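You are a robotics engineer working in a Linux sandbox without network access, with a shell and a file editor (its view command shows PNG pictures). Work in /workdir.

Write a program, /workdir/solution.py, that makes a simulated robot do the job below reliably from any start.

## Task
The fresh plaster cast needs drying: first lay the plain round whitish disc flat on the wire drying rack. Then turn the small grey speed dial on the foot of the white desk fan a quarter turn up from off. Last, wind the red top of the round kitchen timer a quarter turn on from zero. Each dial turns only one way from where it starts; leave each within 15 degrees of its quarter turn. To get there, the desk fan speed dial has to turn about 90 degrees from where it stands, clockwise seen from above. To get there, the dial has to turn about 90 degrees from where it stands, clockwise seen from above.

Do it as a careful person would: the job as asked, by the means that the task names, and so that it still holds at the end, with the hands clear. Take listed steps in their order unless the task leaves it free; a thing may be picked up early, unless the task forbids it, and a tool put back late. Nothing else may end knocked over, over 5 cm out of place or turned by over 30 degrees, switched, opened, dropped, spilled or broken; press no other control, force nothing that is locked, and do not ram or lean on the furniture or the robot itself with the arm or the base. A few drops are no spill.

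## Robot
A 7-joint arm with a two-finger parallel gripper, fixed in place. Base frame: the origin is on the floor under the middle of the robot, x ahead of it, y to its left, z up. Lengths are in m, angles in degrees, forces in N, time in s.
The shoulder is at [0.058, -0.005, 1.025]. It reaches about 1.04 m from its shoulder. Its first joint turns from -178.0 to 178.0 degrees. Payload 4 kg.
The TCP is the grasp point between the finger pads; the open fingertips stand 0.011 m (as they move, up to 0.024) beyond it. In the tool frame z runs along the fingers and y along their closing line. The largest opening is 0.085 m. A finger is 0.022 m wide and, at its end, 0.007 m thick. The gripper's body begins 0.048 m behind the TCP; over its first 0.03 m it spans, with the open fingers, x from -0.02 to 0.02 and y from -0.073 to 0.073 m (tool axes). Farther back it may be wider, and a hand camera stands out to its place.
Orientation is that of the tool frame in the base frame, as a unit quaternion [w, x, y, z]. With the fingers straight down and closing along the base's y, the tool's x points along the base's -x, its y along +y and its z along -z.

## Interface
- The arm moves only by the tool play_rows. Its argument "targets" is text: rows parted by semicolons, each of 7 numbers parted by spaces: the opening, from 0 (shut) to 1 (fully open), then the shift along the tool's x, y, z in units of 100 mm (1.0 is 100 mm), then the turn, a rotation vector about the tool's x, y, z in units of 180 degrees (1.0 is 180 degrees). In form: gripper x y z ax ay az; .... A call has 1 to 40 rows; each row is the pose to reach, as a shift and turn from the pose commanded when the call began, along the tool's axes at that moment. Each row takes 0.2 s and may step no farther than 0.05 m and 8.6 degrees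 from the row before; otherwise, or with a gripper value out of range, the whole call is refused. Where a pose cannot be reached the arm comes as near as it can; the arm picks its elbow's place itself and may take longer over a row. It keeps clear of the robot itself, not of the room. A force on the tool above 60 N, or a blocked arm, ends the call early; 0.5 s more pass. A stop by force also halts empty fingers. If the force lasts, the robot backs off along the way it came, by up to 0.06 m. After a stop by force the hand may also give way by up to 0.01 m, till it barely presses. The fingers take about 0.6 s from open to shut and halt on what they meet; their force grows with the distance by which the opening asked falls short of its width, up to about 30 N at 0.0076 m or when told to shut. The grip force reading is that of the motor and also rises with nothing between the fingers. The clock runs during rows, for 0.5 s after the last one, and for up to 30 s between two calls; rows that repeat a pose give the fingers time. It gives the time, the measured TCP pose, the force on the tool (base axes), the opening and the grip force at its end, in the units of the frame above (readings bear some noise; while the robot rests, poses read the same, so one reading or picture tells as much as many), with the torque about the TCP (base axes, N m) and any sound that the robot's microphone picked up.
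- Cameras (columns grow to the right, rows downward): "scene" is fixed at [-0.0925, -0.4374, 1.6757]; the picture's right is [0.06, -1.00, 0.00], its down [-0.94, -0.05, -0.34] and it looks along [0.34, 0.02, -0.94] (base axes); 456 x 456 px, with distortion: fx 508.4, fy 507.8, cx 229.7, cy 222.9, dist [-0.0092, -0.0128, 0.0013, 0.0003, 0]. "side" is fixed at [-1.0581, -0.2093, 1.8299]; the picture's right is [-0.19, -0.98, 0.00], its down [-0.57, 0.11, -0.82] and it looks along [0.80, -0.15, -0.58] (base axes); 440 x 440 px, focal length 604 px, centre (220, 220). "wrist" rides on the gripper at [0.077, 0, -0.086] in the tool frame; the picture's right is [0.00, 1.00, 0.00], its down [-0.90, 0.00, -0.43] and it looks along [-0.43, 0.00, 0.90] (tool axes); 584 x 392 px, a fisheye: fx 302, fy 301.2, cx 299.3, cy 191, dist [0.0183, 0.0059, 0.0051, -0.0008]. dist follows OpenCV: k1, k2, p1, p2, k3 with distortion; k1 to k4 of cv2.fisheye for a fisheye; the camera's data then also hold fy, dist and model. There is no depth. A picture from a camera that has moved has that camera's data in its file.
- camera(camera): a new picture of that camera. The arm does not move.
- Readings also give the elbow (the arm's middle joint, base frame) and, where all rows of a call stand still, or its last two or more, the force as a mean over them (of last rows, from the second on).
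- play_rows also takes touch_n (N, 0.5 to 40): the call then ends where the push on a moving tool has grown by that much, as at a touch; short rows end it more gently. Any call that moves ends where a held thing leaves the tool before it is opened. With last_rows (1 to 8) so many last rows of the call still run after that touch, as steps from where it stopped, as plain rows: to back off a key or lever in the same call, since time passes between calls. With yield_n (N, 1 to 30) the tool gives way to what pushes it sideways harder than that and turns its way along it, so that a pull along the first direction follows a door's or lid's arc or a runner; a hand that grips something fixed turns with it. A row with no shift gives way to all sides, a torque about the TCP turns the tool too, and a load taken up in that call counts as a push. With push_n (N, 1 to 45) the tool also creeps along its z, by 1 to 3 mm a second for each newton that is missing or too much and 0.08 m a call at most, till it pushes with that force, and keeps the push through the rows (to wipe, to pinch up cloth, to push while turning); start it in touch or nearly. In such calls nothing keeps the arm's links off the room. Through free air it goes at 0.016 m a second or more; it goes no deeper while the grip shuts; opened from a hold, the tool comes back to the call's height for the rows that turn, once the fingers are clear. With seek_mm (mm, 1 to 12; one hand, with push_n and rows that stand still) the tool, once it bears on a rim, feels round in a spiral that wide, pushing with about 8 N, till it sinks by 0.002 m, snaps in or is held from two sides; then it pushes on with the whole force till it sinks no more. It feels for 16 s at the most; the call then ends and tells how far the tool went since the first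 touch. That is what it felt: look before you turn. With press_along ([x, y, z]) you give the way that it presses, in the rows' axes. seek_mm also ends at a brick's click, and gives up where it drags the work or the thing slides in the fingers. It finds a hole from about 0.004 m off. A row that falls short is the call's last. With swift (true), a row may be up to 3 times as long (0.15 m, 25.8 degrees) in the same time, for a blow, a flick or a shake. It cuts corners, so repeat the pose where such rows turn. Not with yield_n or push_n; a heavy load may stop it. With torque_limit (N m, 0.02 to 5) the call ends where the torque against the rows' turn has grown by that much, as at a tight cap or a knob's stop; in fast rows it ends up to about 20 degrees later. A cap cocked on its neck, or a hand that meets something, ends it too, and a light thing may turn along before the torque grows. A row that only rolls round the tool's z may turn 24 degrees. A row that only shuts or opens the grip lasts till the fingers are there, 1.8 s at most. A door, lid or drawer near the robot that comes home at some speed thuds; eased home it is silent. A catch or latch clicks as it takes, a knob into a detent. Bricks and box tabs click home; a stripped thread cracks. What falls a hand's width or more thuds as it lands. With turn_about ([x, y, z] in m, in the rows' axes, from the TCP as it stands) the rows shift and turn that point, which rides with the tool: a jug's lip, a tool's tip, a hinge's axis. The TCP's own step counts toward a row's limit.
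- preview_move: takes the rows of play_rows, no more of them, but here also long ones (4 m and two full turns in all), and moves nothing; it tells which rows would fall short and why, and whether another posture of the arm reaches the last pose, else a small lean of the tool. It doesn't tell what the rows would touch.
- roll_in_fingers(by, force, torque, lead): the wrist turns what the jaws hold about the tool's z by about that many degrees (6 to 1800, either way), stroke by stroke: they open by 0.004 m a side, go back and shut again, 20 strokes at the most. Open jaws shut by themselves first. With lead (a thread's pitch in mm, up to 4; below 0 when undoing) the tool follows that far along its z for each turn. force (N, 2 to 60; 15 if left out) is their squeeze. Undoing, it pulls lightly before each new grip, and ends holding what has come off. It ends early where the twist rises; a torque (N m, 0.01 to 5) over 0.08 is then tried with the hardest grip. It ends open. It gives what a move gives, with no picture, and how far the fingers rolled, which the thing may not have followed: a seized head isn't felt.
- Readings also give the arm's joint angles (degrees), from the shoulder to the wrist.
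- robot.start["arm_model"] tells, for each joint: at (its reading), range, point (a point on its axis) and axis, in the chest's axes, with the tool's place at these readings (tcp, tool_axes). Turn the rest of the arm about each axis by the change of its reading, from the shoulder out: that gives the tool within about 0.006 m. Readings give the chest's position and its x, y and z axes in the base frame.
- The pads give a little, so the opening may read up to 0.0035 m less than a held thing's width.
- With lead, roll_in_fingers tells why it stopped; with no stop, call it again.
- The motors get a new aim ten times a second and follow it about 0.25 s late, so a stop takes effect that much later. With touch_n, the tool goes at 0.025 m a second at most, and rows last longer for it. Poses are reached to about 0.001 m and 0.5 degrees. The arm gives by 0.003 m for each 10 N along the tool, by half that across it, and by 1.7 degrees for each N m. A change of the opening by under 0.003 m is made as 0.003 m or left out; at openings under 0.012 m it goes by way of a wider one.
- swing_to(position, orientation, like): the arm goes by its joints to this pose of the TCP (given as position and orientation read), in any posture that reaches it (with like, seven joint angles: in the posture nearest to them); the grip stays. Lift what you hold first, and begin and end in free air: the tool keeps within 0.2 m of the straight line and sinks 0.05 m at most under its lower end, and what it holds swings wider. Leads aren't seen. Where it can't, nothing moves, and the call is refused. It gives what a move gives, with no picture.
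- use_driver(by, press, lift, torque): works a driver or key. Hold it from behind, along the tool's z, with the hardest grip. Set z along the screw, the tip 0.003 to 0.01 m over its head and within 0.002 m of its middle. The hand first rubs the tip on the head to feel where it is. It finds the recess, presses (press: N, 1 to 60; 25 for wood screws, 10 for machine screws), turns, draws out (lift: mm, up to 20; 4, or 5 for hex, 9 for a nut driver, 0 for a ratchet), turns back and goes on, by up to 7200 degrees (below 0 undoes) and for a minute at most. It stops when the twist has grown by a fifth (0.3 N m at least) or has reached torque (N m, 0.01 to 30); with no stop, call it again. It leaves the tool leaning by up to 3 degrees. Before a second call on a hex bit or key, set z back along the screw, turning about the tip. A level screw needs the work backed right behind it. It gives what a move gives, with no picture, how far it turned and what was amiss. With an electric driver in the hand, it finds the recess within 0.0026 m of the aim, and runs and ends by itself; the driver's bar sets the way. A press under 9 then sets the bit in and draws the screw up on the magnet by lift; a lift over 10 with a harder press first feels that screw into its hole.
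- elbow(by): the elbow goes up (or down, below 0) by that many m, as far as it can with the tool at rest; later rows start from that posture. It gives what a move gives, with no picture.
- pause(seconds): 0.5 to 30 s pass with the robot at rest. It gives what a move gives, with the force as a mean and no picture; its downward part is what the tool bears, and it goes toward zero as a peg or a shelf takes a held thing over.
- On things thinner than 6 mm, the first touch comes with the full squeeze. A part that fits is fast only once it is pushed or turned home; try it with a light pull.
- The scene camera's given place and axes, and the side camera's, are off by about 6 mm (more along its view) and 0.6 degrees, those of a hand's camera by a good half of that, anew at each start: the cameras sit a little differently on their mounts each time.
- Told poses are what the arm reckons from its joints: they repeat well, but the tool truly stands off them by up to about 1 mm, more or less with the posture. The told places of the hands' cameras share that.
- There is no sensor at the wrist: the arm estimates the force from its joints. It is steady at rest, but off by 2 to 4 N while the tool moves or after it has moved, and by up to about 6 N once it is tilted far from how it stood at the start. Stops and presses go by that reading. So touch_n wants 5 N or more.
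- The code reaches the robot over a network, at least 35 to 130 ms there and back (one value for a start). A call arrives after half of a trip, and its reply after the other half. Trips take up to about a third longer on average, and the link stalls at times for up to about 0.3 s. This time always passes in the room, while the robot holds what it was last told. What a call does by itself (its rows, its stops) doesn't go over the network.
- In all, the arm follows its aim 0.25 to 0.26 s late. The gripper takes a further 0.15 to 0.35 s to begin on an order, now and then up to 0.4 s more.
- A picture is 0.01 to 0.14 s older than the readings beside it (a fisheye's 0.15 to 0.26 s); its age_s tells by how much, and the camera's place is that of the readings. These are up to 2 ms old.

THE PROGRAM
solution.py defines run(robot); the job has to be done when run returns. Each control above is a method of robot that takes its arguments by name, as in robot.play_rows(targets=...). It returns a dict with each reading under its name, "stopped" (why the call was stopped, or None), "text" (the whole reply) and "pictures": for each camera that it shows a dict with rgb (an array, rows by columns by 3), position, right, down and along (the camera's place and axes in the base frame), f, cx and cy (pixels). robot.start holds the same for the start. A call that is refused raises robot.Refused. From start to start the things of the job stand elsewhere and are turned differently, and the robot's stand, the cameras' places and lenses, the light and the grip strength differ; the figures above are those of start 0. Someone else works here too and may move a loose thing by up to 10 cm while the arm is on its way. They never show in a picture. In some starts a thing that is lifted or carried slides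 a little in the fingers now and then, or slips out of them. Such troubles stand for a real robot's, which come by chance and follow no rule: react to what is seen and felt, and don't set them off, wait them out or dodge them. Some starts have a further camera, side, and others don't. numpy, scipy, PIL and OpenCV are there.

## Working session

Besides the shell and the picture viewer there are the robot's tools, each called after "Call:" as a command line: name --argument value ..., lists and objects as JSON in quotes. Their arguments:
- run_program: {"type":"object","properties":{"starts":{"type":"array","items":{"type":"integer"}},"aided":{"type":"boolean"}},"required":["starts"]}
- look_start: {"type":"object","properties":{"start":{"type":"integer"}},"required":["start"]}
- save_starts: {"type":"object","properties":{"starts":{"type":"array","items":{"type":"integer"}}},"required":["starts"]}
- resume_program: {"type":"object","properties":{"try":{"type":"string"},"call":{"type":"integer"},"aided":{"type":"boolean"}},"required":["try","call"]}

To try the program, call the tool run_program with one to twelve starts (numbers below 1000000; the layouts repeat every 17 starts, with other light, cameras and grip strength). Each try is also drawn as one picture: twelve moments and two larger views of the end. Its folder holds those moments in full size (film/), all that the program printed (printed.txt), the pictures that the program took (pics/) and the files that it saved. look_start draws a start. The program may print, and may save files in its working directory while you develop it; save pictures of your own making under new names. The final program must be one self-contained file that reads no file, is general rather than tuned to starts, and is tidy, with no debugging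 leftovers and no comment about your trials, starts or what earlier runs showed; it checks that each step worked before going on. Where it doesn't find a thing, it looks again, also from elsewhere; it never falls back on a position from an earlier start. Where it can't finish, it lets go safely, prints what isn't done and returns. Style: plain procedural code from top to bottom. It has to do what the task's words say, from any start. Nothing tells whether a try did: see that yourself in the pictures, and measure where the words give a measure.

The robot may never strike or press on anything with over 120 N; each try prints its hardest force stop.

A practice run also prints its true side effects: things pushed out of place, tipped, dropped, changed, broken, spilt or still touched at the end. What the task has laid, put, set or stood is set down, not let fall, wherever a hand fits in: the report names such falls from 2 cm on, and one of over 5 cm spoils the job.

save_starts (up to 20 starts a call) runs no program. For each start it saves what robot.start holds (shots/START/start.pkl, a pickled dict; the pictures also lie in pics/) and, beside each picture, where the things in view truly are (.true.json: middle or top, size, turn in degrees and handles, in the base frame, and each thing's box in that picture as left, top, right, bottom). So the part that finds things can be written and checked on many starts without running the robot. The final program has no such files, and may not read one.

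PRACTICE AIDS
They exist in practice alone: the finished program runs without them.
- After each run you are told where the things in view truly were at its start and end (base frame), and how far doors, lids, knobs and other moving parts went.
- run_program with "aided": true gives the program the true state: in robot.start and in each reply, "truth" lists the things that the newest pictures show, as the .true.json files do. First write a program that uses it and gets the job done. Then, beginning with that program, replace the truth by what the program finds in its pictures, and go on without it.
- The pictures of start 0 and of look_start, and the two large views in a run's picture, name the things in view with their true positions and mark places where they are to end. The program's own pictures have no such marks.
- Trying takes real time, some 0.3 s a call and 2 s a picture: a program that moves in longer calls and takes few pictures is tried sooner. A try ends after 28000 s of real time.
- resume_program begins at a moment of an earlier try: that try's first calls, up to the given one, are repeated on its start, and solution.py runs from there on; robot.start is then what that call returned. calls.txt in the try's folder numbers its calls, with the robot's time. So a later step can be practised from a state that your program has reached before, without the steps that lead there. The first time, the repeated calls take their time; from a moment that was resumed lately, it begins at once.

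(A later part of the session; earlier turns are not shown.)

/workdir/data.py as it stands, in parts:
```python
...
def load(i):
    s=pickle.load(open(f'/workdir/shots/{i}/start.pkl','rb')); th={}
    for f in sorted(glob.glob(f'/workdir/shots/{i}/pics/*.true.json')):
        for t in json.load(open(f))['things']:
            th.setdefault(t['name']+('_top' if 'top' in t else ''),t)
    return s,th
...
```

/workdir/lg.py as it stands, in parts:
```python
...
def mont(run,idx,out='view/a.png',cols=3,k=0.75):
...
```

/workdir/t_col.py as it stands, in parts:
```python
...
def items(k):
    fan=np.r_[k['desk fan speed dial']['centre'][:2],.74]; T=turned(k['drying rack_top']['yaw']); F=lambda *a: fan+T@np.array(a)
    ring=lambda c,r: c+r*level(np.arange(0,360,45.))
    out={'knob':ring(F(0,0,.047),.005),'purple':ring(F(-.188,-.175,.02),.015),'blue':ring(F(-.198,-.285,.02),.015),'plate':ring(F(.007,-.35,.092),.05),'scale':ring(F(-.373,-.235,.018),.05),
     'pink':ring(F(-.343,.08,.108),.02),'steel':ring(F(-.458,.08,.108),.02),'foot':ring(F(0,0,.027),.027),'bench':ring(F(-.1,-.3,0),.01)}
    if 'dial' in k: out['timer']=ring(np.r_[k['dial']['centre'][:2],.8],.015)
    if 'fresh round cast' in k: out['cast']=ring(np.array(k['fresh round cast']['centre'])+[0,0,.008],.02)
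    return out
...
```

```bash
cd /workdir && cat parts/4_move.py parts/5_job.py shim.py mk.sh
```

```text
# ---------------------------------------------------------------- moving

def tool_pose(reply):
    w, x, y, z = reply["orientation"]
    return np.array(reply["position"], float), Rotation.from_quat([x, y, z, w]).as_matrix()


def take_reading(job, reply, aim=None):
    """Keep the reply, and the pose that the arm now holds: the aim if it got there, else the reading."""
    job["reply"] = reply
    position, axes = tool_pose(reply)
    arrived = aim is not None and not reply["stopped"] and np.linalg.norm(position - aim[:3]) < 0.02
    if arrived:
        job["pose"], job["axes"] = aim, hand_axes(aim[3], aim[4])
    else:
        near = job["pose"][3] if aim is None else aim[3]
        heading = near + wrap(bearing(axes[:, 1]) - 90.0 - near)
        lean = np.degrees(np.arctan2(axes[:, 2] @ level(heading), -axes[2, 2]))
        job["pose"], job["axes"] = np.r_[position, heading, lean], axes
    return arrived


def play(job, poses, **options):
    """One call through these poses; True if the last was reached."""
    shifts = (poses[:, :3] - job["pose"][:3]) @ job["axes"] * 10
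    turns = Rotation.from_matrix(job["axes"].T @ hand_axes(poses[:, 3], poses[:, 4])).as_rotvec() / np.pi
    rows = np.c_[np.full(len(poses), job["opening"] / MAX_OPENING), shifts, turns]
    targets = ";".join(" ".join(f"{value:.5f}" for value in row) for row in rows)
    return take_reading(job, job["robot"].play_rows(targets=targets, **options), poses[-1])


def move(job, goal, step=0.035, **options):
    """Go straight to the pose; True if it was reached."""
    change = goal - job["pose"]
    count = int(np.ceil(max(np.linalg.norm(change[:3]) / step, np.hypot(*change[3:]) / 7.0)))
    poses = job["pose"] + change * np.arange(1, count + 1)[:, None] / max(count, 1)
    return all(play(job, poses[k:k + 22], **options) for k in range(0, count, 22))


def follow(job, route, **options):
    return all(move(job, pose, **options) for pose in route)


def set_opening(job, opening):
    job["opening"] = opening
    play(job, job["pose"][None])
    return job["reply"]["gripper_width"]


def draw_in(job):
    """Bring the hand up and in toward the robot's own column."""
    base = job["arm"]["points"][0]
    position = base + 0.28 * level(bearing(job["pose"][:3] - base))
    position[2] = job["arm"]["points"][1, 2] + 0.145
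    move(job, np.r_[position, job["pose"][3:]])


def swing_round(job, direction, heading):
    """From the drawn-in place, swing to that direction, elbow up, with the camera facing the heading."""
    heading = direction + 180.0 + np.clip(wrap(heading - direction - 180.0), -160.0, 160.0)
    position = job["arm"]["points"][0] + 0.3 * level(direction)
    position[2] = job["arm"]["points"][1, 2] + 0.125
    pose = np.r_[position, heading, 0.0]
    seed = np.radians([[wrap(direction), 0, 0, 90, 0, 90, wrap(heading - direction - 180.0)]])
    like = np.degrees(reach_for(job["arm"], seed, pose[None], 10)[0])
    x, y, z, w = Rotation.from_matrix(hand_axes(heading, 0.0)).as_quat()
    reply = job["robot"].swing_to(position=position.tolist(), orientation=[w, x, y, z], like=like.tolist())
    take_reading(job, reply, pose)


# ---------------------------------------------------------------- looking

def look(job):
    """A view of the hand camera at rest. The first few with open fingers also tell how the camera is mounted."""
    job["reply"] = job["robot"].pause(seconds=0.5)
    picture = job["robot"].camera(camera="wrist")["pictures"]["wrist"]
    if len(job["finger_pictures"]) < 5 and job["reply"]["gripper_width"] > MAX_OPENING - 0.001:
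        job["finger_pictures"].append(picture)
        job["mount"] = hand_camera_mount(job["finger_pictures"])
    return hand_view(picture, job["reply"], job["mount"])


def look_at(job, target, distances, slants, heading=None, unlike=()):
    """Look at a place with a free line of sight, facing about this heading, and not from where these views were."""
    headings, slants, distances = grid(headings_round(job, 15.0), slants, distances).T
    eyes = target - distances[:, None] * hand_axes(headings, slants)[..., 2]
    leans = slants - 14.0
    poses = np.c_[eyes - hand_axes(headings, leans) @ CAMERA_PLACE, headings, leans]
    sight = target + (eyes - target)[:, None] * np.linspace(0.2, 1.0, 12)[:, None]
    extra = 8 * np.maximum(1 - np.minimum(from_fan_head(job, sight), from_clutter(job, sight)).min(1) / 0.04, 0)
    if heading is not None:
        extra += np.abs(wrap(headings - heading)) / 20
    for view in unlike:
        extra += 8 * np.maximum(1 - np.linalg.norm(eyes - view["position"], axis=1) / (0.7 * distances), 0)
    route = route_to(job, [poses], extra)
    if route is not None:
        follow(job, route)
    return look(job)


def survey(job, target):
    """Three views of a place from different sides, which also bring the map of heights up to date."""
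    views = []
    for _ in range(3):
        views.append(look_at(job, np.r_[target[:2], BENCH_Z + 0.03], [0.27, 0.35], [16.0, 30.0, 44.0], unlike=views))
    map_clutter(job, views)
    return views


def places_to_search(job, likely):
    """Where to look for a thing: where it likely is, then all about the fan's front."""
    spots = [fan_point(job, back, side, 0.0) for back, side in ((-0.08, -0.2), (-0.25, -0.15), (-0.2, 0.1), (-0.25, -0.35))]
    return ([] if likely is None else [likely]) + spots


# ---------------------------------------------------------------- getting one's bearings

def fit_fan(job, views):
    """Place the fan by its dial and its foot; False if they aren't where they were thought to be."""
    knob, knob_score = find_upright(views, KNOB, job["fan"], 0.04, BENCH_Z)
    foot, foot_score = find_upright(views, FOOT, knob[:3] + FOOT_BEHIND * level(job["fan_yaw"]), 0.03, BENCH_Z)
    behind = foot[:3] - knob[:3]
    if knob_score < KNOB["clear"] or foot_score < FOOT["clear"] or abs(np.linalg.norm(behind) - FOOT_BEHIND) > 0.012:
        return False
    job["fan"], job["fan_yaw"] = knob[:3], bearing(behind)
    return True


def find_fan(job):
    """Find the fan from afar, then go and see it from the front. Returns the views taken last."""
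    base = job["arm"]["points"][0]
    middle = bearing(aim_of(make_view(job["robot"].start["pictures"]["scene"])) - base)
    for turn in (None, 0.0, -35.0, 35.0, -70.0):
        draw_in(job)
        views = []
        if turn is not None:
            swing_round(job, middle + turn, middle + turn + 70.0)
            views.append(look(job))
        scene = make_view(job["robot"].camera(camera="scene")["pictures"]["scene"])
        place, yaw, score = max(map(spot_fan, views + [scene]), key=lambda found: found[2])
        if score < 0.85:
            continue
        job["fan"], job["fan_yaw"] = place, yaw
        swing_round(job, bearing(fan_point(job, -0.22, 0.0, 0.0) - base), yaw)
        look(job)
        front = look_at(job, fan_point(job, -0.08, -0.03, 0.03), [0.38], [22.0, 30.0], yaw - 10.0)
        if fit_fan(job, [front]):
            job["map_middle"] = fan_point(job, -0.15, -0.1, 0.0)
            return front, scene
    raise GiveUp("the fan wasn't found")


def take_stock(job):
    """Find the fan and the rack, and note where the cast and the timer seem to be."""
    front, scene = find_fan(job)
    for name, thing, z in (("cast", CAST, BENCH_Z + CAST_H / 2), ("timer", TIMER, BENCH_Z)):
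        state, score = max((find_upright([view], thing, job["map_middle"], 0.4, z) for view in (front, scene)),
                           key=lambda found: found[1])
        job[name] = state if score > thing["clear"] else None
    views = [front]
    for spot in [None] + places_to_search(job, job["map_middle"]):
        views = views if spot is None else survey(job, spot)
        place, yaw, score = find_rack(views, job["map_middle"] if spot is None else spot, 0.25)
        if score > 0.25:
            job["rack"], job["rack_yaw"] = place, yaw
            return
    raise GiveUp("the drying rack wasn't found")


def update_rack(job, views):
    place, yaw, score = find_rack(views, job["rack"], 0.11)
    if score > 0.25:
        job["rack"], job["rack_yaw"] = place, yaw


def update_timer(job, views, centre, reach):
    state, score = find_upright(views, TIMER, centre, reach, BENCH_Z)
    if score > TIMER["clear"]:
        job["timer"] = state
    return score > TIMER["clear"]


def locate_cast(job):
    for spot in places_to_search(job, job["cast"]):
        views = survey(job, spot)
        update_timer(job, views, spot, 0.3)
        update_rack(job, views)
        state, score = find_cast(views, spot, 0.25)
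        if score > CAST["clear"]:
            job["cast"] = state
            return
    raise GiveUp("the cast wasn't found")


def locate_timer(job):
    for spot in places_to_search(job, job["timer"]):
        views = survey(job, spot)
        if update_timer(job, views, spot, 0.25):
            return views
    raise GiveUp("the timer wasn't found")


# ---------------------------------------------------------------- reaching for things

def grip_poses(centre, headings, leans, along, across=0.0):
    """Poses that have the centre this far along the fingers, and this far across them toward the camera."""
    axes = hand_axes(headings, leans)
    return np.c_[centre - along * axes[..., 2] - np.reshape(across, (-1, 1)) * axes[..., 0], headings, leans]


def dislike(job, headings, leans):
    """An extra cost for grips like those that have met with something."""
    return sum(6.0 * np.exp(-(wrap(headings - heading) / 25) ** 2 - ((leans - lean) / 15) ** 2)
               for heading, lean in job["blocked"])


def close_in(job, name, thing, route):
    """Follow a route to its last pose, a grip, watching the thing on the way.

    Returns "there", "moved" (it was seen elsewhere), "lost" or "blocked". Short of the grip, the hand is left clear.
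    """
    if not follow(job, route[:-1]):
        return "blocked"
    grip, planned = route[-1], job[name]
    for distance in (0.035, 0.0, None):
        states = job[name] + upright(places_near(np.zeros(2), 0.13 if distance is not None else 0.02, 0.004), 0.0)
        state, score = find_round([look(job)], thing, states, np.array([0.004, 0.004, 0.0, 0.0, 0.0]))
        outcome = "lost" if score < thing["clear"] else "moved" if np.linalg.norm(state - planned) > 0.007 else "there"
        if outcome != "lost":
            job[name] = state
        if outcome == "there" and distance is not None:
            if not move(job, backed_off(shifted(grip, (state - planned)[:3]), distance), 0.005, touch_n=9):
                job["blocked"].append(grip[3:])
                outcome = "blocked"
        if outcome != "there":
            move(job, route[-2])
            break
    return outcome


# ---------------------------------------------------------------- the cast

def lean_along(state, headings):
    """The leans at which the fingers point along the cast's axis."""
    axis = axis_of(state)
    return -np.degrees(np.arctan2(level(headings) @ axis, axis[2]))


def route_to_cast(job):
    """A route to a grip on the cast's rim, with the fingertips just short of its underside."""
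    headings, leans = grid(headings_round(job, 10.0), np.arange(-50.0, 41.0, 10.0)).T
    axis, askew = axis_of(job["cast"]), leans - lean_along(job["cast"], headings)
    twist, slant = np.abs(level(headings + 90.0) @ axis), np.sin(np.radians(askew))
    rise = 0.0025 + np.abs(slant) * (0.011 - 0.008 * np.abs(slant)) - CAST_H / 2
    grips = grip_poses(job["cast"][:3] + rise[:, None] * axis, headings, leans, tip_reach(2 * CAST_R), 0.008 * slant)
    extra = (askew / 35) ** 2 + 8 * twist + dislike(job, headings, leans)
    fit = (twist < 0.25) & (askew > -55) & (askew < 45)
    touch = ("cast", "bench") + (("rack",) if job["cast"][2] > BENCH_Z + CAST_H else ())
    return route_to(job, [backed_off(grips[fit], 0.09), grips[fit]], extra[fit], touch=touch)


def holds(job, width):
    return abs(job["reply"]["gripper_width"] - width) < 0.005


def see_held_cast(job, was):
    """Where the cast now sits in the fingers, given its state at an earlier pose of the hand."""
    state, pose = was
    turn = hand_axes(job["pose"][3], job["pose"][4]) @ hand_axes(pose[3], pose[4]).T
    guess = np.r_[job["pose"][:3] + turn @ (state[:3] - pose[:3]), (turn @ axis_of(state))[:2]]
    spread = np.array([0.003, 0.003, 0.003, 0.1, 0.1])
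    states = guess + 1.3 * spread * np.random.default_rng(0).standard_normal((6000, 5))
    seen, score = find_round([look(job)], CAST, states, spread)
    return (seen if score > CAST["clear"] else guess), job["pose"]


def levelled(held, place, headings, changes=0.0):
    """Poses that hold the cast's middle at this place, level but for these changes of lean."""
    state, pose = held
    leans = pose[4] - lean_along(state, pose[3]) + changes + 0 * headings
    offset = (state[:3] - pose[:3]) @ hand_axes(pose[3], pose[4])
    return np.c_[place - hand_axes(headings, leans) @ offset, headings, leans]


def carry_cast(job):
    """Lift the gripped cast, carry it low to the rack and lower it onto the wires, for as long as it stays held."""
    state, pose = job["cast"], job["pose"]
    over = BENCH_Z + RACK_H + CAST_H / 2 + 0.015
    lift = max(over + CAST_R * np.linalg.norm(state[3:]) - state[2], 0.012)
    job["cast"] = None
    if move(job, shifted(pose, lift * UP), 0.015) and holds(job, 2 * CAST_R):
        held = see_held_cast(job, (state, pose))
        side = level(job["rack_yaw"] + 90.0)
        goal = np.r_[(job["rack"] + 0.02 * side * np.sign(side @ level(job["fan_yaw"] + 90.0)))[:2], over]
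        headings, changes, aside, up = grid(headings_round(job, 15.0), [-15.0, 0.0, 15.0], [-0.08, -0.04, 0.0, 0.04, 0.08],
                                            [0.0, 0.03]).T
        ends = shifted(levelled(held, goal, headings, changes), 0.0006 * np.abs(changes)[:, None] * UP)
        bends = shifted((job["pose"] + ends) / 2, aside[:, None] * level(bearing(goal - held[0][:3]) + 90.0) + up[:, None] * UP)
        axes = hand_axes(job["pose"][3], job["pose"][4])
        rim = 0.027 * np.cross(axis_of(held[0]), level(np.arange(0.0, 360.0, 30.0)))
        load = np.c_[(held[0][:3] + rim - job["pose"][:3]) @ axes, np.full(12, 0.008)]
        route = best_route(job, [bends, ends], np.abs(changes) / 5 + 100 * up, touch=("rack",), load=load)
        if route is not None and follow(job, route, step=0.025) and holds(job, 2 * CAST_R):
            held = see_held_cast(job, held)
            if route[-1, 4] == levelled(held, goal, route[-1:, 3])[0, 4]:
                pass
            lower = held[0][2] - (over - 0.015)
            move(job, shifted(job["pose"], -(lower + 0.004) * UP), 0.002, touch_n=6)
            return
    set_down(job)


def set_down(job):
    """Lower whatever the hand still holds till it rests on something."""
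    if holds(job, 2 * CAST_R):
        move(job, shifted(job["pose"], (BENCH_Z + 0.01 - job["pose"][2]) * UP), 0.002, touch_n=6)


def let_go(job, distance=0.09):
    set_opening(job, MAX_OPENING)
    move(job, backed_off(job["pose"], distance))


def lies_on_rack(job):
    state = job["cast"]
    within = np.abs((state[:3] - job["rack"]) @ turned(job["rack_yaw"]))[:2] < RACK_HALF - CAST_R + 0.005
    return within.all() and abs(state[2] - BENCH_Z - RACK_H - CAST_H / 2) < 0.007 and np.linalg.norm(state[3:]) < 0.1


def lay_cast(job):
    outcome = "lost"
    for _ in range(12):
        if outcome != "moved":
            locate_cast(job)
            if lies_on_rack(job):
                return
        route = route_to_cast(job)
        if route is None and outcome != "moved":
            raise GiveUp("there is no free way to the cast")
        outcome = "lost" if route is None else close_in(job, "cast", CAST, route)
        if outcome == "there":
            set_opening(job, 0.0)
            if holds(job, 2 * CAST_R):
                carry_cast(job)
            job["cast"] = upright(job["pose"], BENCH_Z + RACK_H)
            let_go(job)
    raise GiveUp("the cast doesn't stay on the rack")


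# ---------------------------------------------------------------- the dials

def route_to_dial(job, centre, angle, strokes, leans, along, touch):
    """A route to a grip on a dial from which the hand can sweep its share of the angle, and that share."""
    headings, leans = grid(headings_round(job, 5.0), leans).T
    for count in strokes:
        sweep = [grip_poses(centre, headings - share * angle / count, leans, along) for share in np.linspace(0, 1, 5)]
        extra = np.abs(leans) / 40 + dislike(job, headings, leans)
        route = route_to(job, [backed_off(sweep[0], 0.07)] + sweep, extra, touch=touch)
        if route is not None:
            return route[:4], count
    return None, 0


def sweep_about(job, centre, angle):
    """Turn the hand clockwise about the vertical through the centre; True if it got all the way."""
    turns = np.linspace(0.0, angle, int(abs(angle) / 4.5) + 2)[1:]
    places = [centre + turned(-turn) @ (job["pose"][:3] - centre) for turn in turns]
    return play(job, np.c_[places, job["pose"][3] - turns, np.full(len(turns), job["pose"][4])])


def read_fan_dial(job):
    """Look at the fan's dial from close by: the way its pointer points."""
    views = []
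    for _ in range(3):
        views.append(look_at(job, job["fan"] + KNOB_H * UP, [0.17, 0.2], [44.0, 52.0], job["fan_yaw"], views))
        knob, score = find_upright(views[-1:], KNOB, job["fan"], 0.02, BENCH_Z)
        pointer, clearness = pointer_bearing(views[-1], knob[:3])
        if score > KNOB["clear"] and clearness > 0.03:
            job["fan"] = knob[:3]
            return pointer
    raise GiveUp("the pointer of the fan's dial can't be read")


def turn_fan_dial(job):
    job["blocked"] = []
    off, missing = read_fan_dial(job), 90.0
    for _ in range(4):
        centre = job["fan"] + KNOB_H * UP
        set_opening(job, 0.05)
        least = int(np.ceil(abs(missing) / 31))
        route, strokes = route_to_dial(job, centre, missing, (least, least + 2), [45.0, 47.0, 49.0], 0.015, ("fan",))
        if route is None:
            raise GiveUp("there is no free way to the fan's dial")
        if follow(job, route[:-1]) and move(job, route[-1], 0.005, touch_n=9):
            for stroke in range(strokes):
                set_opening(job, 0.0)
                went = holds(job, 2 * KNOB_R) and sweep_about(job, centre, missing / strokes)
                set_opening(job, 0.05)
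                if not (went and sweep_about(job, centre, -missing / strokes)):
                    break
        else:
            job["blocked"].append(route[-1, 3:])
        move(job, backed_off(job["pose"], 0.06))
        set_opening(job, MAX_OPENING)
        missing = 90.0 - wrap(off - read_fan_dial(job))
        if abs(missing) < 9.0:
            return
    raise GiveUp("the fan's dial doesn't come to its quarter turn")


def press_down(job, force):
    """Lean on what the hand grips, so that it can't turn on the bench; how far the aim was lowered."""
    free, depth = job["reply"]["ft_force"][2], 0.0
    while job["reply"]["ft_force"][2] - free < force and depth < 0.014 and move(job, shifted(job["pose"], -0.003 * UP)):
        depth += 0.003
    return depth


def wind_stroke(job, angle):
    """Grip the timer's top where the open fingers stand and turn it: how far its scale was seen to go."""
    timer, start = job["timer"][:3], job["pose"]
    set_opening(job, 0.0)
    if not holds(job, 2 * TIMER_R):
        return 0.0
    press_down(job, 14.0)
    before = look(job)
    sweep_about(job, timer, angle)
    swept = start[3] - job["pose"][3]
    seen, match = scale_turn(before, look(job), timer, swept)
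    move(job, np.r_[job["pose"][:2], start[2], job["pose"][3:]])
    return seen if match > 0.5 else swept


def wind_timer(job):
    job["blocked"] = []
    missing, outcome = 92.0, "lost"
    for _ in range(10):
        if outcome != "moved":
            locate_timer(job)
        centre = job["timer"][:3] + TIMER_GRIP * UP
        route, strokes = route_to_dial(job, centre, missing, (1, 2, 3), np.arange(-40.0, 41.0, 10.0), 0.012, ("timer",))
        if route is None and outcome != "moved":
            raise GiveUp("there is no free way to the timer")
        outcome = "lost" if route is None else close_in(job, "timer", TIMER, route)
        if outcome == "there":
            share = missing / strokes
            for stroke in range(strokes):
                turn = wind_stroke(job, share)
                missing -= turn
                set_opening(job, MAX_OPENING)
                if stroke == strokes - 1 or abs(turn - share) > 8.0 or not sweep_about(job, job["timer"][:3], -share):
                    break
            let_go(job, 0.07)
            if abs(missing) < 7.0:
                return
    raise GiveUp("the timer doesn't come to its quarter turn")


# ---------------------------------------------------------------- the job

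def run(robot):
    job = {"robot": robot, "arm": arm_model(robot.start), "pose": np.zeros(5), "opening": MAX_OPENING,
           "finger_pictures": [robot.start["pictures"]["wrist"]], "mount": (CAMERA_PLACE, CAMERA_AXES),
           "fan": None, "rack": None, "cast": None, "timer": None, "clutter": None, "tops": 0.0, "blocked": []}
    take_reading(job, robot.start)
    to_do = ["lay the cast on the rack", "turn the fan's dial", "wind the timer"]
    try:
        take_stock(job)
        for step in (lay_cast, turn_fan_dial, wind_timer):
            step(job)
            to_do.pop(0)
        look_at(job, job["cast"][:3], [0.3], [16.0, 30.0])
    except (GiveUp, robot.Refused) as reason:
        print(f"Stopped: {reason}. Not done: {', '.join(to_do)}.")
        if job["opening"] < MAX_OPENING:
            set_down(job)
            let_go(job)


# ---- development shim
import pickle, time
_D={'log':[],'T':{},'ev':[],'name':'stock'}
class _Rob:
    def __init__(s,r): s.r=r; s.start=r.start; s.Refused=r.Refused; s.last=r.start
    def __getattr__(s,n):
        f=getattr(s.r,n)
        def g(**k):
            out=f(**k)
            for t in out.get('truth') or []: _D['T'][t['name']+('_top' if 'top' in t else '')]=t
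            if n=='camera':
                import inspect
                fs=[x.function for x in inspect.stack()[1:6] if x.function not in('look','look_at','w','g')]
                _D['log'].append(dict(name=fs[0],cam=k['camera'],pic=out['pictures'][k['camera']],reply={a:b for a,b in s.last.items() if a not in('truth','pictures','text')},known=dict(_D['T'])))
            else:
                s.last=out
                if out.get('stopped') and 'touch' not in out['stopped'][:60]: _ev('STOP',out['stopped'][:70],out['ft_force'])
                elif np.linalg.norm(out['ft_force'])>11: _ev('force',np.round(out['ft_force']))
            return out
        return g
def _ev(*a):
    with np.printoptions(precision=3,suppress=True,linewidth=200):
        _D['ev'].append('%3d %5.1f '%(len(_D['log'])-1,_D['rob'].last['time_s'])+' '.join(('%.3f'%x if isinstance(x,(float,np.floating)) else str(x)) for x in a))
def _wrap(name,show):
    f=globals()[name]
    def w(*a,**k):
        t=time.time(); out=f(*a,**k); _ev(name,*show(a,out),'(%.1fs)'%(time.time()-t)); return out
    globals()[name]=w
_n={id(CAST):'CAST',id(KNOB):'KNOB',id(FOOT):'FOOT',id(TIMER):'TIMER'}
_key={'CAST':'fresh round cast','KNOB':'desk fan speed dial','FOOT':'desk fan','TIMER':'dial'}
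def _err(n,st):
    t=_D['T'].get(_key[n])
    return ('err',((st[:3]-t['centre'])*1000).round(1)[:3 if n=='CAST' else 2],'tilt %.0f/%s'%(np.degrees(np.arcsin(min(1,np.linalg.norm(st[3:])))),t.get('tilt')) if n=='CAST' else '') if t else (st,)
_wrap('find_round',lambda a,o:(_n[id(a[1])],len(a[0]),o[1],*_err(_n[id(a[1])],o[0])))
_wrap('spot_fan',lambda a,o:o); _wrap('find_rack',lambda a,o:o); _wrap('best_route',lambda a,o:(None if o is None else o[-1],))
_wrap('close_in',lambda a,o:(o,)); _wrap('pointer_bearing',lambda a,o:(*o,_D['T'].get('desk fan speed dial',{}).get('now')))
_wrap('scale_turn',lambda a,o:(*o,_D['T'].get('dial',{}).get('now'),_D['T'].get('kitchen timer',{}).get('yaw'))); _wrap('press_down',lambda a,o:(o,a[0]['reply']['ft_force']))
_wrap('set_opening',lambda a,o:(o,)); _wrap('lies_on_rack',lambda a,o:(o,))
_mc=map_clutter
def map_clutter(job,views):
    _mc(job,views); _D.setdefault('maps',[]).append((len(_D['log']),job['map_middle'],np.float16(job['tops'])))
_run=run
def run(robot):
    _D['rob']=_Rob(robot)
    for t in robot.start.get('truth') or []: _D['T'][t['name']+('_top' if 'top' in t else '')]=t
    try: _run(_D['rob'])
    finally:
        open('ev.txt','w').write('\n'.join(_D['ev'])+'\n')
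        pickle.dump(dict(log=_D['log'],start=robot.start,maps=_D.get('maps')),open('log.pkl','wb'))
cd /workdir; cat parts/*.py > solution.py; [ "$1" = dev ] && cat shim.py >> solution.py; python -m py_compile solution.py && wc -l solution.py; python -m pyflakes solution.py 2>/dev/null | head
```

```bash
cd /workdir && cat h.py lg.py && ls runs/012_start9 && cat shots/9/pics/*scene*.true.json 2>/dev/null | head -c 3000; ls shots/9 shots/9/*
```

```text
import glob,pickle,os,numpy as np,cv2,time
np.set_printoptions(precision=2,suppress=True,linewidth=200)
for f in sorted(glob.glob('/workdir/parts/[1-4]*.py')): exec(compile(open(f).read(),f,'exec'),globals())
def logs(pat='*'):
    for f in sorted(glob.glob(f'/workdir/runs/{pat}/log.pkl')):
        d=pickle.load(open(f,'rb'))
        if not isinstance(d,dict) or len(d['log'])<5: continue
        d['name']=f.split('/')[-2]
        d['mount']=hand_camera_mount([d['start']['pictures']['wrist']]+[e['pic'] for e in d['log'][:5] if e['cam']=='wrist'])
        yield d
def V(d,e):
    if 'view' not in e: e['view']=hand_view(e['pic'],e['reply'],d['mount']) if e['cam']=='wrist' else make_view(e['pic'])
    return e['view']
def named(d,*names): return [e for e in d['log'] if e['name'] in names]
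def bgr(e): return cv2.cvtColor(e['pic']['rgb'],cv2.COLOR_RGB2BGR)
def tile(ims,cols,out='/workdir/view/a.png'):
    h=max(i.shape[0] for i in ims); w=max(i.shape[1] for i in ims)
    ims=[np.pad(i,((0,h-i.shape[0]),(0,w-i.shape[1]),(0,0))) for i in ims]
    while len(ims)%cols: ims.append(ims[0]*0)
    cv2.imwrite(out,np.vstack([np.hstack(ims[k:k+cols]) for k in range(0,len(ims),cols)]))
import pickle,sys,numpy as np
from base import *
def show(run,a=0,b=999):
    d=pickle.load(open(f'runs/{run}/log.pkl','rb'))
    for i,e in list(enumerate(d['log']))[a:b]:
        r=e['reply']; p,R=pose_of(r); h=np.degrees(np.arctan2(R[1,1],R[0,1]))-90; l=np.degrees(np.arctan2(R[:2,2]@[np.cos(np.radians(h)),np.sin(np.radians(h))],-R[2,2]))
        c=e['known'].get('fresh round cast',{})
        print(i,e['name'],r['time_s'],p.round(3),round(h),round(l),np.round(r['joint angles']).astype(int),r['gripper_width'],np.round(r['ft_force'],0),c.get('centre'),c.get('tilt'),(r['stopped'] or '')[:40])
if __name__=='__main__': show(sys.argv[1],*map(int,sys.argv[2:]))
def mont(run,idx,out='view/a.png',cols=3,k=0.75):
    import cv2
    d=pickle.load(open(f'runs/{run}/log.pkl','rb')); ims=[]
    for i in idx:
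        e=d['log'][i]; im=cv2.resize(cv2.cvtColor(e['pic']['rgb'],cv2.COLOR_RGB2BGR),(int(584*k),int(392*k)),interpolation=cv2.INTER_AREA)
        cv2.putText(im,f"{i} {e['name']}",(5,18),0,.55,(0,200,0),2); ims.append(im)
    while len(ims)%cols: ims.append(ims[0]*0)
    cv2.imwrite(out,np.vstack([np.hstack(ims[j:j+cols]) for j in range(0,len(ims),cols)]))
calls.txt
ev.txt
film
film.png
log.pkl
pics
printed.txt
solution.py
{"time_s": 0.0, "things": [{"name": "fresh round cast", "centre": [0.205, -0.755, 0.748], "size": [0.07, 0.07, 0.016], "yaw": 91.0, "tilt": 0, "foot_top_z": [0.74, 0.756], "box": [340, 214, 375, 249]}, {"name": "drying rack", "top": [0.095, -0.485, 0.771], "size": [0.124, 0.16], "yaw": 0.0}, {"name": "desk fan speed dial", "centre": [0.243, -0.535, 0.781], "handles": [[0.243, -0.535, 0.784]], "moves": "turns", "axis": [0.0, 0.0, -1.0], "pivot": [0.243, -0.535, 0.767], "now": 0.0, "shut_open": [0.0, 120.0], "box": [246, 190, 260, 204]}, {"name": "dial", "centre": [-0.014, -0.68, 0.788], "moves": "turns", "axis": [0.0, 0.0, -1.0], "pivot": [-0.014, -0.68, 0.779], "now": 0.0, "shut_open": [0.0, 355.0], "box": [300, 316, 336, 352]}, {"name": "desk fan vanes", "centre": [0.258, -0.535, 1.006], "moves": "turns", "axis": [1.0, 0.0, 0.0], "pivot": [0.285, -0.535, 1.006], "now": -0.0, "shut_open": [0.0, 360.0], "box": [204, 97, 332, 176]}, {"name": "desk fan head", "centre": [0.33, -0.535, 1.006], "handles": [[0.257, -0.535, 1.136]], "moves": "turns", "axis": [0.0, -1.0, 0.0], "pivot": [0.355, -0.535, 1.006], "now": 0.0, "shut_open": [0.0, 25.0], "box": [202, 47, 346, 183]}, {"name": "drying rack", "centre": [0.095, -0.484, 0.756], "size": [0.147, 0.185, 0.032], "yaw": 0.0, "tilt": 0, "foot_top_z": [0.74, 0.772], "box": [168, 228, 269, 310]}, {"name": "alginate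 jar lid", "centre": [-0.1, -0.455, 0.842], "size": [0.096, 0.096, 0.013], "yaw": 0.0, "tilt": 0, "foot_top_z": [0.835, 0.848], "box": [158, 338, 217, 398]}, {"name": "desk fan", "centre": [0.305, -0.535, 0.876], "size": [0.21, 0.21, 0.272], "yaw": 0.0, "tilt": 0, "foot_top_z": [0.74, 1.012], "box": [211, 77, 306, 224]}, {"name": "alginate jar", "centre": [-0.1, -0.455, 0.792], "size": [0.094, 0.094, 0.105], "yaw": 0.0, "tilt": 0, "foot_top_z": [0.74, 0.845]}, {"name": "powder spoon", "centre": [-0.065, -0.575, 0.749], "size": [0.177, 0.045, 0.018], "yaw": 4.0, "tilt": 0, "foot_top_z": [0.74, 0.758], "handles": [[-0.09, -0.577, 0.749]], "box": [247, 310, 270, 407]}, {"name": "plaster jar lid", "centre": [-0.215, -0.455, 0.842], "size": [0.096, 0.096, 0.013], "yaw": 0.0, "tilt": 0, "foot_top_z": [0.835, 0.848], "box": [148, 409, 209, 458]}, {"name": "kitchen timer", "centre": [-0.014, -0.68, 0.757], "size": [0.062, 0.062, 0.034], "yaw": 0.0, "tilt": 0, "foot_top_z": [0.74, 0.774], "box": [298, 322, 322, 353]}, {"name": "square mould", "centre": [0.055, -0.71, 0.755], "size": [0.07, 0.07, 0.03], "yaw": 8.0, "tilt": 0, "foot_top_z": [0.74, 0.77], "box": [314, 282, 354, 320]}, {"name": "desk fan plug", "centre": [0.476, -0.65, 0.9], "size": [0.036, 0.04, 0.043], "yaw": -90.0, "tilt": 90, "foot_top_z": [0.88, 0.92], "box": [316, 62, 337, 87]}, {"name": "mixing stick", "centre": [-0.206, -0.562, 0.811], "size": [0.002, 0.018, 0.15], "yaw": 0.0, "tilt": 27, "foot_top_z": [0.744, 0.878], "box": [236, 421, 253, 458]}]}shots/9/start.pkl

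shots/9:
pics
start.pkl

shots/9/pics:
000_scene.json
000_scene.png
000_scene.true.json
000_side.json
000_side.png
000_side.true.json
000_wrist.json
000_wrist.png
000_wrist.true.json
```

```bash
cd /workdir && python -c "
import lg
lg.mont('012_start9',[2,3,4,5,6,7,8,9])"
```

```text
(no output)
```

View /workdir/view/a.png

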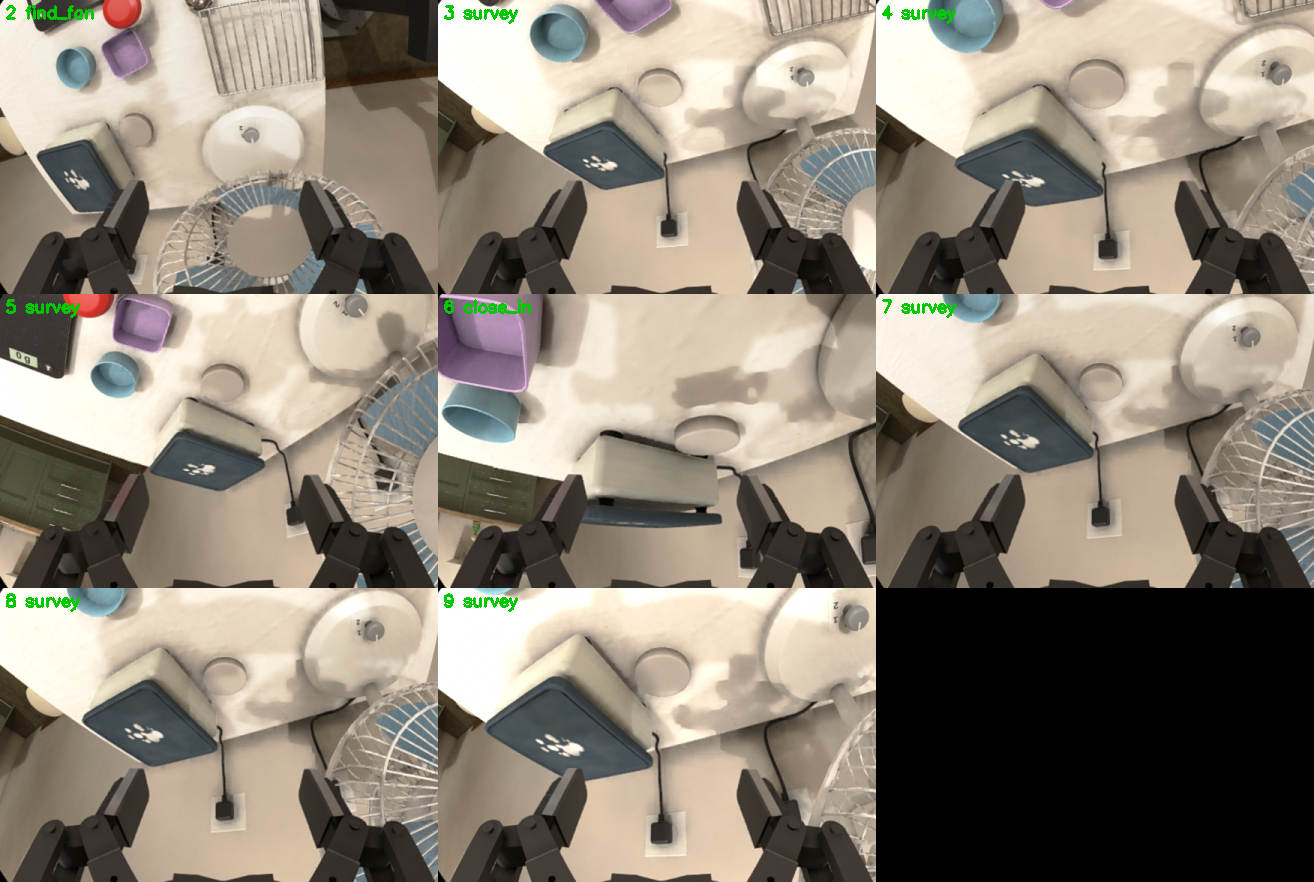

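View /workdir/runs/012_start9/film.png

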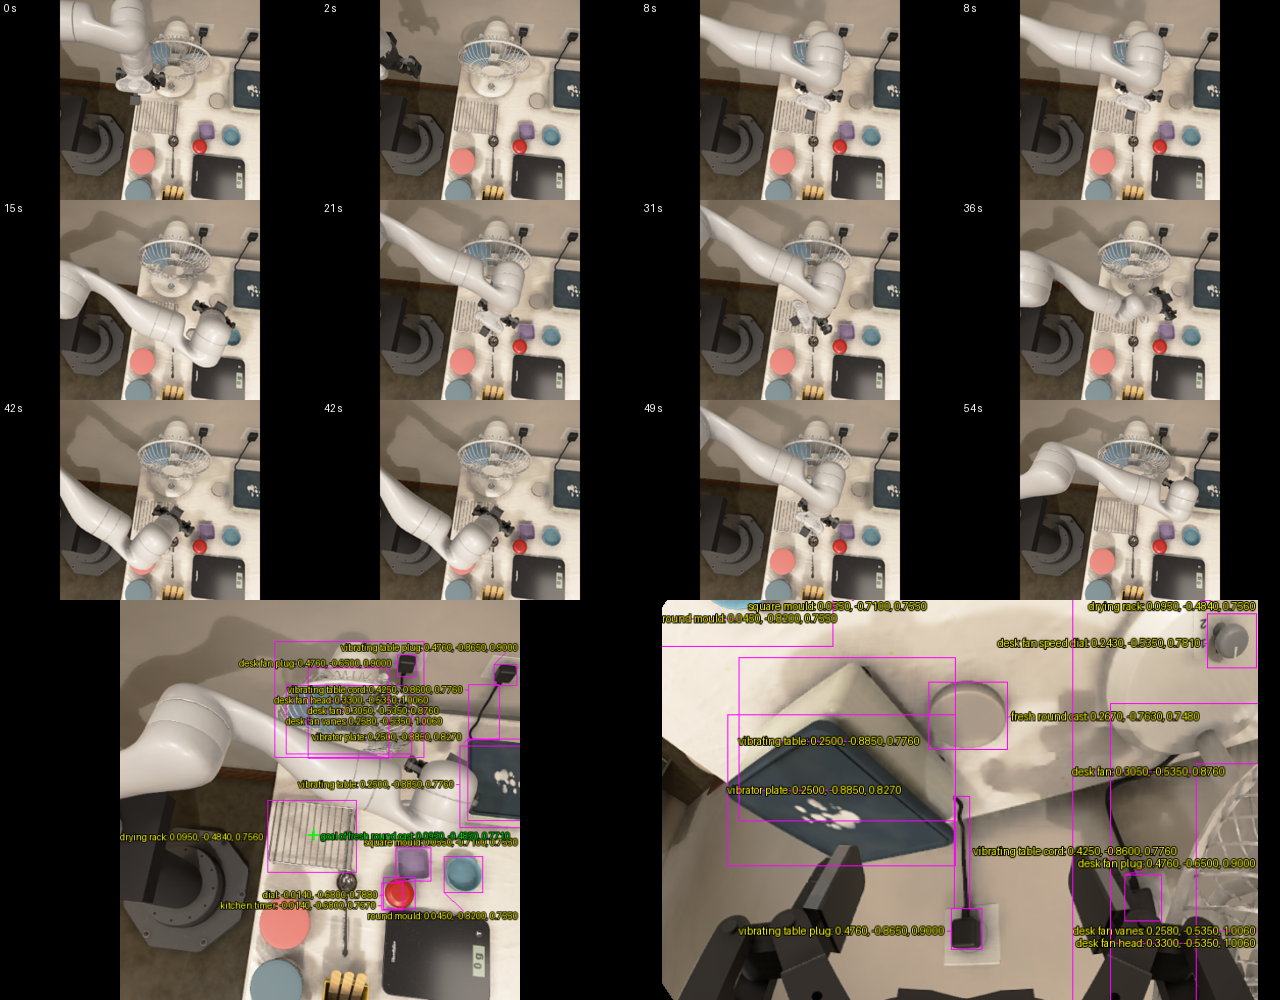

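```bash
cd /workdir && python - <<'E'
import pickle,glob,numpy as np
d=pickle.load(open('runs/012_start9/log.pkl','rb'))
for k,t in d['log'][-1]['known'].items(): print(k,{a:b for a,b in t.items() if a not in('name','box')})
print(d['start']['arm_model'])
for f in sorted(glob.glob('runs/0*/log.pkl')):
    d=pickle.load(open(f,'rb'))
    if not isinstance(d,dict): continue
    cs=[];
    for e in d['log']:
        c=e['known'].get('fresh round cast')
        if c and (not cs or np.linalg.norm(np.subtract(c['centre'],cs[-1][1]))>0.01): cs.append((e['name'],c['centre'],e['reply']['position']))
    K=d['log'][-1]['known']
    if 'desk fan' not in K or 'desk fan speed dial' not in K: continue
    k=np.array(K['desk fan speed dial']['centre']); b=np.array(K['desk fan']['centre'])-k; b[2]=0; b/=np.linalg.norm(b); R=np.array([b,[-b[1],b[0],0]])
    print(f,[(n,(R@(c-k)).round(3).tolist(),(R@(p-k)).round(3).tolist()) for n,c,p in cs[:3]])
E
```

```text
fresh round cast {'centre': [0.267, -0.763, 0.748], 'size': [0.07, 0.07, 0.016], 'yaw': 97.0, 'tilt': 0, 'foot_top_z': [0.74, 0.756]}
drying rack_top {'top': [0.095, -0.485, 0.771], 'size': [0.124, 0.16], 'yaw': 0.0}
desk fan speed dial {'centre': [0.243, -0.535, 0.781], 'handles': [[0.243, -0.535, 0.784]], 'moves': 'turns', 'axis': [0.0, 0.0, -1.0], 'pivot': [0.243, -0.535, 0.767], 'now': 0.0, 'shut_open': [0.0, 120.0]}
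dial {'centre': [-0.014, -0.68, 0.788], 'moves': 'turns', 'axis': [0.0, 0.0, -1.0], 'pivot': [-0.014, -0.68, 0.779], 'now': 0.0, 'shut_open': [0.0, 355.0]}
desk fan vanes {'centre': [0.258, -0.535, 1.006], 'moves': 'turns', 'axis': [1.0, 0.0, 0.0], 'pivot': [0.285, -0.535, 1.006], 'now': -0.0, 'shut_open': [0.0, 360.0]}
desk fan head {'centre': [0.33, -0.535, 1.006], 'handles': [[0.257, -0.535, 1.136]], 'moves': 'turns', 'axis': [0.0, -1.0, 0.0], 'pivot': [0.355, -0.535, 1.006], 'now': 0.0, 'shut_open': [0.0, 25.0]}
drying rack {'centre': [0.095, -0.484, 0.756], 'size': [0.147, 0.185, 0.032], 'yaw': 0.0, 'tilt': 0, 'foot_top_z': [0.74, 0.772]}
alginate jar lid {'centre': [-0.1, -0.455, 0.842], 'size': [0.096, 0.096, 0.013], 'yaw': 0.0, 'tilt': 0, 'foot_top_z': [0.835, 0.848]}
desk fan {'centre': [0.305, -0.535, 0.876], 'size': [0.21, 0.21, 0.272], 'yaw': 0.0, 'tilt': 0, 'foot_top_z': [0.74, 1.012]}
alginate jar {'centre': [-0.1, -0.455, 0.792], 'size': [0.094, 0.094, 0.105], 'yaw': 0.0, 'tilt': 0, 'foot_top_z': [0.74, 0.845]}
powder spoon {'centre': [-0.065, -0.575, 0.749], 'size': [0.177, 0.045, 0.018], 'yaw': 4.0, 'tilt': 0, 'foot_top_z': [0.74, 0.758], 'handles': [[-0.09, -0.577, 0.749]]}
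plaster jar lid {'centre': [-0.215, -0.455, 0.842], 'size': [0.096, 0.096, 0.013], 'yaw': 0.0, 'tilt': 0, 'foot_top_z': [0.835, 0.848]}
kitchen timer {'centre': [-0.014, -0.68, 0.757], 'size': [0.062, 0.062, 0.034], 'yaw': 0.0, 'tilt': 0, 'foot_top_z': [0.74, 0.774]}
square mould {'centre': [0.055, -0.71, 0.755], 'size': [0.07, 0.07, 0.03], 'yaw': 8.0, 'tilt': 0, 'foot_top_z': [0.74, 0.77]}
desk fan plug {'centre': [0.476, -0.65, 0.9], 'size': [0.036, 0.04, 0.043], 'yaw': -90.0, 'tilt': 90, 'foot_top_z': [0.88, 0.92]}
mixing stick {'centre': [-0.206, -0.608, 0.811], 'size': [0.002, 0.018, 0.15], 'yaw': 0.0, 'tilt': 27, 'foot_top_z': [0.744, 0.878]}
round mould {'centre': [0.045, -0.82, 0.755], 'size': [0.077, 0.075, 0.03], 'yaw': 0.0, 'tilt': 0, 'foot_top_z': [0.74, 0.77]}
vibrator plate {'centre': [0.25, -0.885, 0.827], 'moves': 'slides', 'axis': [0.0, 0.0, 1.0], 'now': -0.0, 'shut_open': [0.0, 0.003]}
kitchen scale tare button {'centre': [-0.075, -0.856, 0.759], 'handles': [[-0.075, -0.856, 0.761]], 'moves': 'slides', 'axis': [0.0, 0.0, -1.0], 'now': -0.0, 'shut_open': [0.0, 0.002]}
vibrating table {'centre': [0.25, -0.885, 0.776], 'size': [0.17, 0.15, 0.072], 'yaw': 0.0, 'tilt': 0, 'foot_top_z': [0.74, 0.812]}
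kitchen scale {'centre': [-0.13, -0.77, 0.749], 'size': [0.17, 0.22, 0.018], 'yaw': 0.0, 'tilt': 0, 'foot_top_z': [0.74, 0.758]}
desk fan cord {'centre': [0.448, -0.622, 0.777], 'corners': [[0.411, -0.535, 0.751], [0.411, -0.535, 0.751], [0.458, -0.659, 0.772], [0.464, -0.653, 0.828]], 'top_z': 0.87}
vibrating table cord {'centre': [0.425, -0.86, 0.776], 'corners': [[0.336, -0.855, 0.77], [0.338, -0.858, 0.764], [0.467, -0.87, 0.792], [0.464, -0.864, 0.863]], 'top_z': 0.87}
vibrating table plug {'centre': [0.476, -0.865, 0.9], 'size': [0.036, 0.04, 0.043], 'yaw': -90.0, 'tilt': 90, 'foot_top_z': [0.88, 0.92]}
{'at': [-80.47, 18.9, 1.08, 80.68, -0.36, 80.38, -98.47], 'range': [[-175.0, 175.0], [-126.0, 126.0], [-175.0, 175.0], [2.0, 145.0], [-175.0, 175.0], [-117.0, 117.0], [-175.0, 175.0]], 'point': [[0.06, 0.0, -0.1284], [0.0547, -0.0009, 0.0], [0.0597, -0.0691, 0.199], [0.0773, -0.1354, 0.398], [0.1138, -0.3378, 0.3633], [0.1293, -0.441, 0.3457], [0.1295, -0.4412, 0.1782]], 'axis': [[0.0, 0.0, 1.0], [0.9862, 0.1656, 0.0], [-0.0536, 0.3194, -0.9461], [0.989, 0.148, -0.0061], [-0.1449, 0.9754, 0.1664], [0.9891, 0.1469, 0.0001], [-0.0002, 0.0008, 1.0]], 'slides': [False, False, False, False, False, False, False], 'tcp': [0.1295, -0.4413, 0.0362], 'tool_axes': [[-1.0, 0.0004, -0.0002], [0.0004, 1.0, -0.0008], [0.0002, -0.0008, -1.0]]}
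runs/009_start1/log.pkl [('ready', [-0.028, -0.192], [-0.193, 0.195]), ('lifted', [-0.028, -0.192], [-0.03, -0.192]), ('carried', [-0.148, 0.071], [-0.15, 0.071])]
runs/009_start13/log.pkl [('ready', [0.044, -0.185], [-0.225, 0.185]), ('mid', [-0.005, -0.164], [0.022, -0.18]), ('lifted', [-0.004, -0.163], [-0.008, -0.164])]
runs/011_start0/log.pkl [('ready', [-0.058, -0.178], [-0.205, 0.186]), ('lifted', [-0.058, -0.177], [-0.06, -0.178]), ('carried', [-0.148, 0.071], [-0.149, 0.07])]
runs/011_start12/log.pkl [('ready', [-0.158, -0.09], [-0.203, 0.236]), ('mid', [-0.107, -0.116], [-0.158, -0.09]), ('hover', [-0.096, -0.122], [-0.119, -0.103])]
runs/011_start4/log.pkl [('ready', [-0.053, -0.198], [-0.204, 0.236]), ('lifted', [-0.053, -0.198], [-0.055, -0.196]), ('carried', [-0.149, 0.07], [-0.151, 0.072])]
runs/011_start6/log.pkl [('ready', [0.023, -0.209], [-0.192, 0.196]), ('mid', [0.083, -0.216], [-0.009, -0.214]), ('hover', [0.105, -0.218], [0.041, -0.211])]
runs/011_start7/log.pkl [('ready', [-0.158, -0.09], [-0.205, 0.185]), ('mid', [-0.111, -0.08], [-0.158, -0.091]), ('hover', [-0.094, -0.076], [-0.116, -0.095])]
runs/011_start9/log.pkl [('ready', [-0.038, -0.22], [-0.204, 0.235]), ('shut', [-0.032, -0.233], [-0.046, -0.222]), ('shut', [-0.018, -0.234], [-0.042, -0.237])]
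runs/012_start9/log.pkl [('find_fan', [-0.038, -0.22], [-0.14, 0.259]), ('close_in', [0.024, -0.228], [-0.074, -0.166])]
```

```bash
cd /workdir && cat data.py; cat plan_t.py | head -60; ls runs
```

```text
import pickle, json, glob, os, numpy as np
def load(i):
    s=pickle.load(open(f'/workdir/shots/{i}/start.pkl','rb')); th={}
    for f in sorted(glob.glob(f'/workdir/shots/{i}/pics/*.true.json')):
        for t in json.load(open(f))['things']:
            th.setdefault(t['name']+('_top' if 'top' in t else ''),t)
    return s,th
IDS=sorted(int(d) for d in os.listdir('/workdir/shots'))
"""Lay the plaster cast on the drying rack, turn the fan's dial, wind the timer.

Lengths are in m and angles in degrees. A pose is [x, y, z, heading, lean]:
heading is the way the hand camera faces, lean tips the fingers toward it, and
the fingers always close along a level line.
"""
import cv2
import numpy as np
from scipy import ndimage
from scipy.optimize import least_squares
from scipy.spatial.transform import Rotation

# Sizes of the things. Outlines are (radius, height over the foot) pairs.
BENCH_Z = 0.74
CAST_R, CAST_H = 0.035, 0.016
CAST_OUTLINE = [(0.034, 0.0), (0.035, 0.001), (0.035, 0.014), (0.0335, 0.016)]
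RACK_HALF, RACK_H = np.array([0.07, 0.088]), 0.031
KNOB_R, KNOB_H, KNOB_TOP = 0.014, 0.044, 0.05
KNOB_OUTLINE = [(0.011, 0.038), (0.0135, 0.04), (0.014, 0.044), (0.0135, 0.048), (0.011, 0.05)]
FOOT_R, FOOT_H, FOOT_BEHIND = 0.105, 0.027, 0.062
HUB_H, CAGE_R = 0.266, 0.131
TIMER_R, TIMER_H, TIMER_SEAM = 0.031, 0.062, 0.036
TIMER_OUTLINE = [(0.0305, 0.048), (0.0305, 0.055), (0.02, 0.062)]

MAX_OPENING = 0.085
UP = np.array([0.0, 0.0, 1.0])


class GiveUp(Exception):
    """A step can't be finished."""


# ---------------------------------------------------------------- geometry

def wrap(angle):
    return (angle + 180.0) % 360.0 - 180.0


def level(angle):
    """Level unit vectors at these angles."""
    a = np.radians(angle)
    return np.stack([np.cos(a), np.sin(a), 0 * a], -1)


def bearing(vector):
    return np.degrees(np.arctan2(vector[..., 1], vector[..., 0]))


def turned(angle):
    """The frame that is turned about the vertical by this angle."""
    return np.stack([level(angle), level(angle + 90.0), UP], -1)


def hand_axes(heading, lean):
    ahead, a = level(heading), np.radians(lean)[..., None]
    return np.stack([-np.cos(a) * ahead - np.sin(a) * UP, level(heading + 90.0),
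                     np.sin(a) * ahead - np.cos(a) * UP], -1)


def tip_reach(opening):
002_start0
003_start0
004_start0
009_start1
009_start13
011_start0
011_start12
011_start4
011_start6
011_start7
011_start9
012_start9
```

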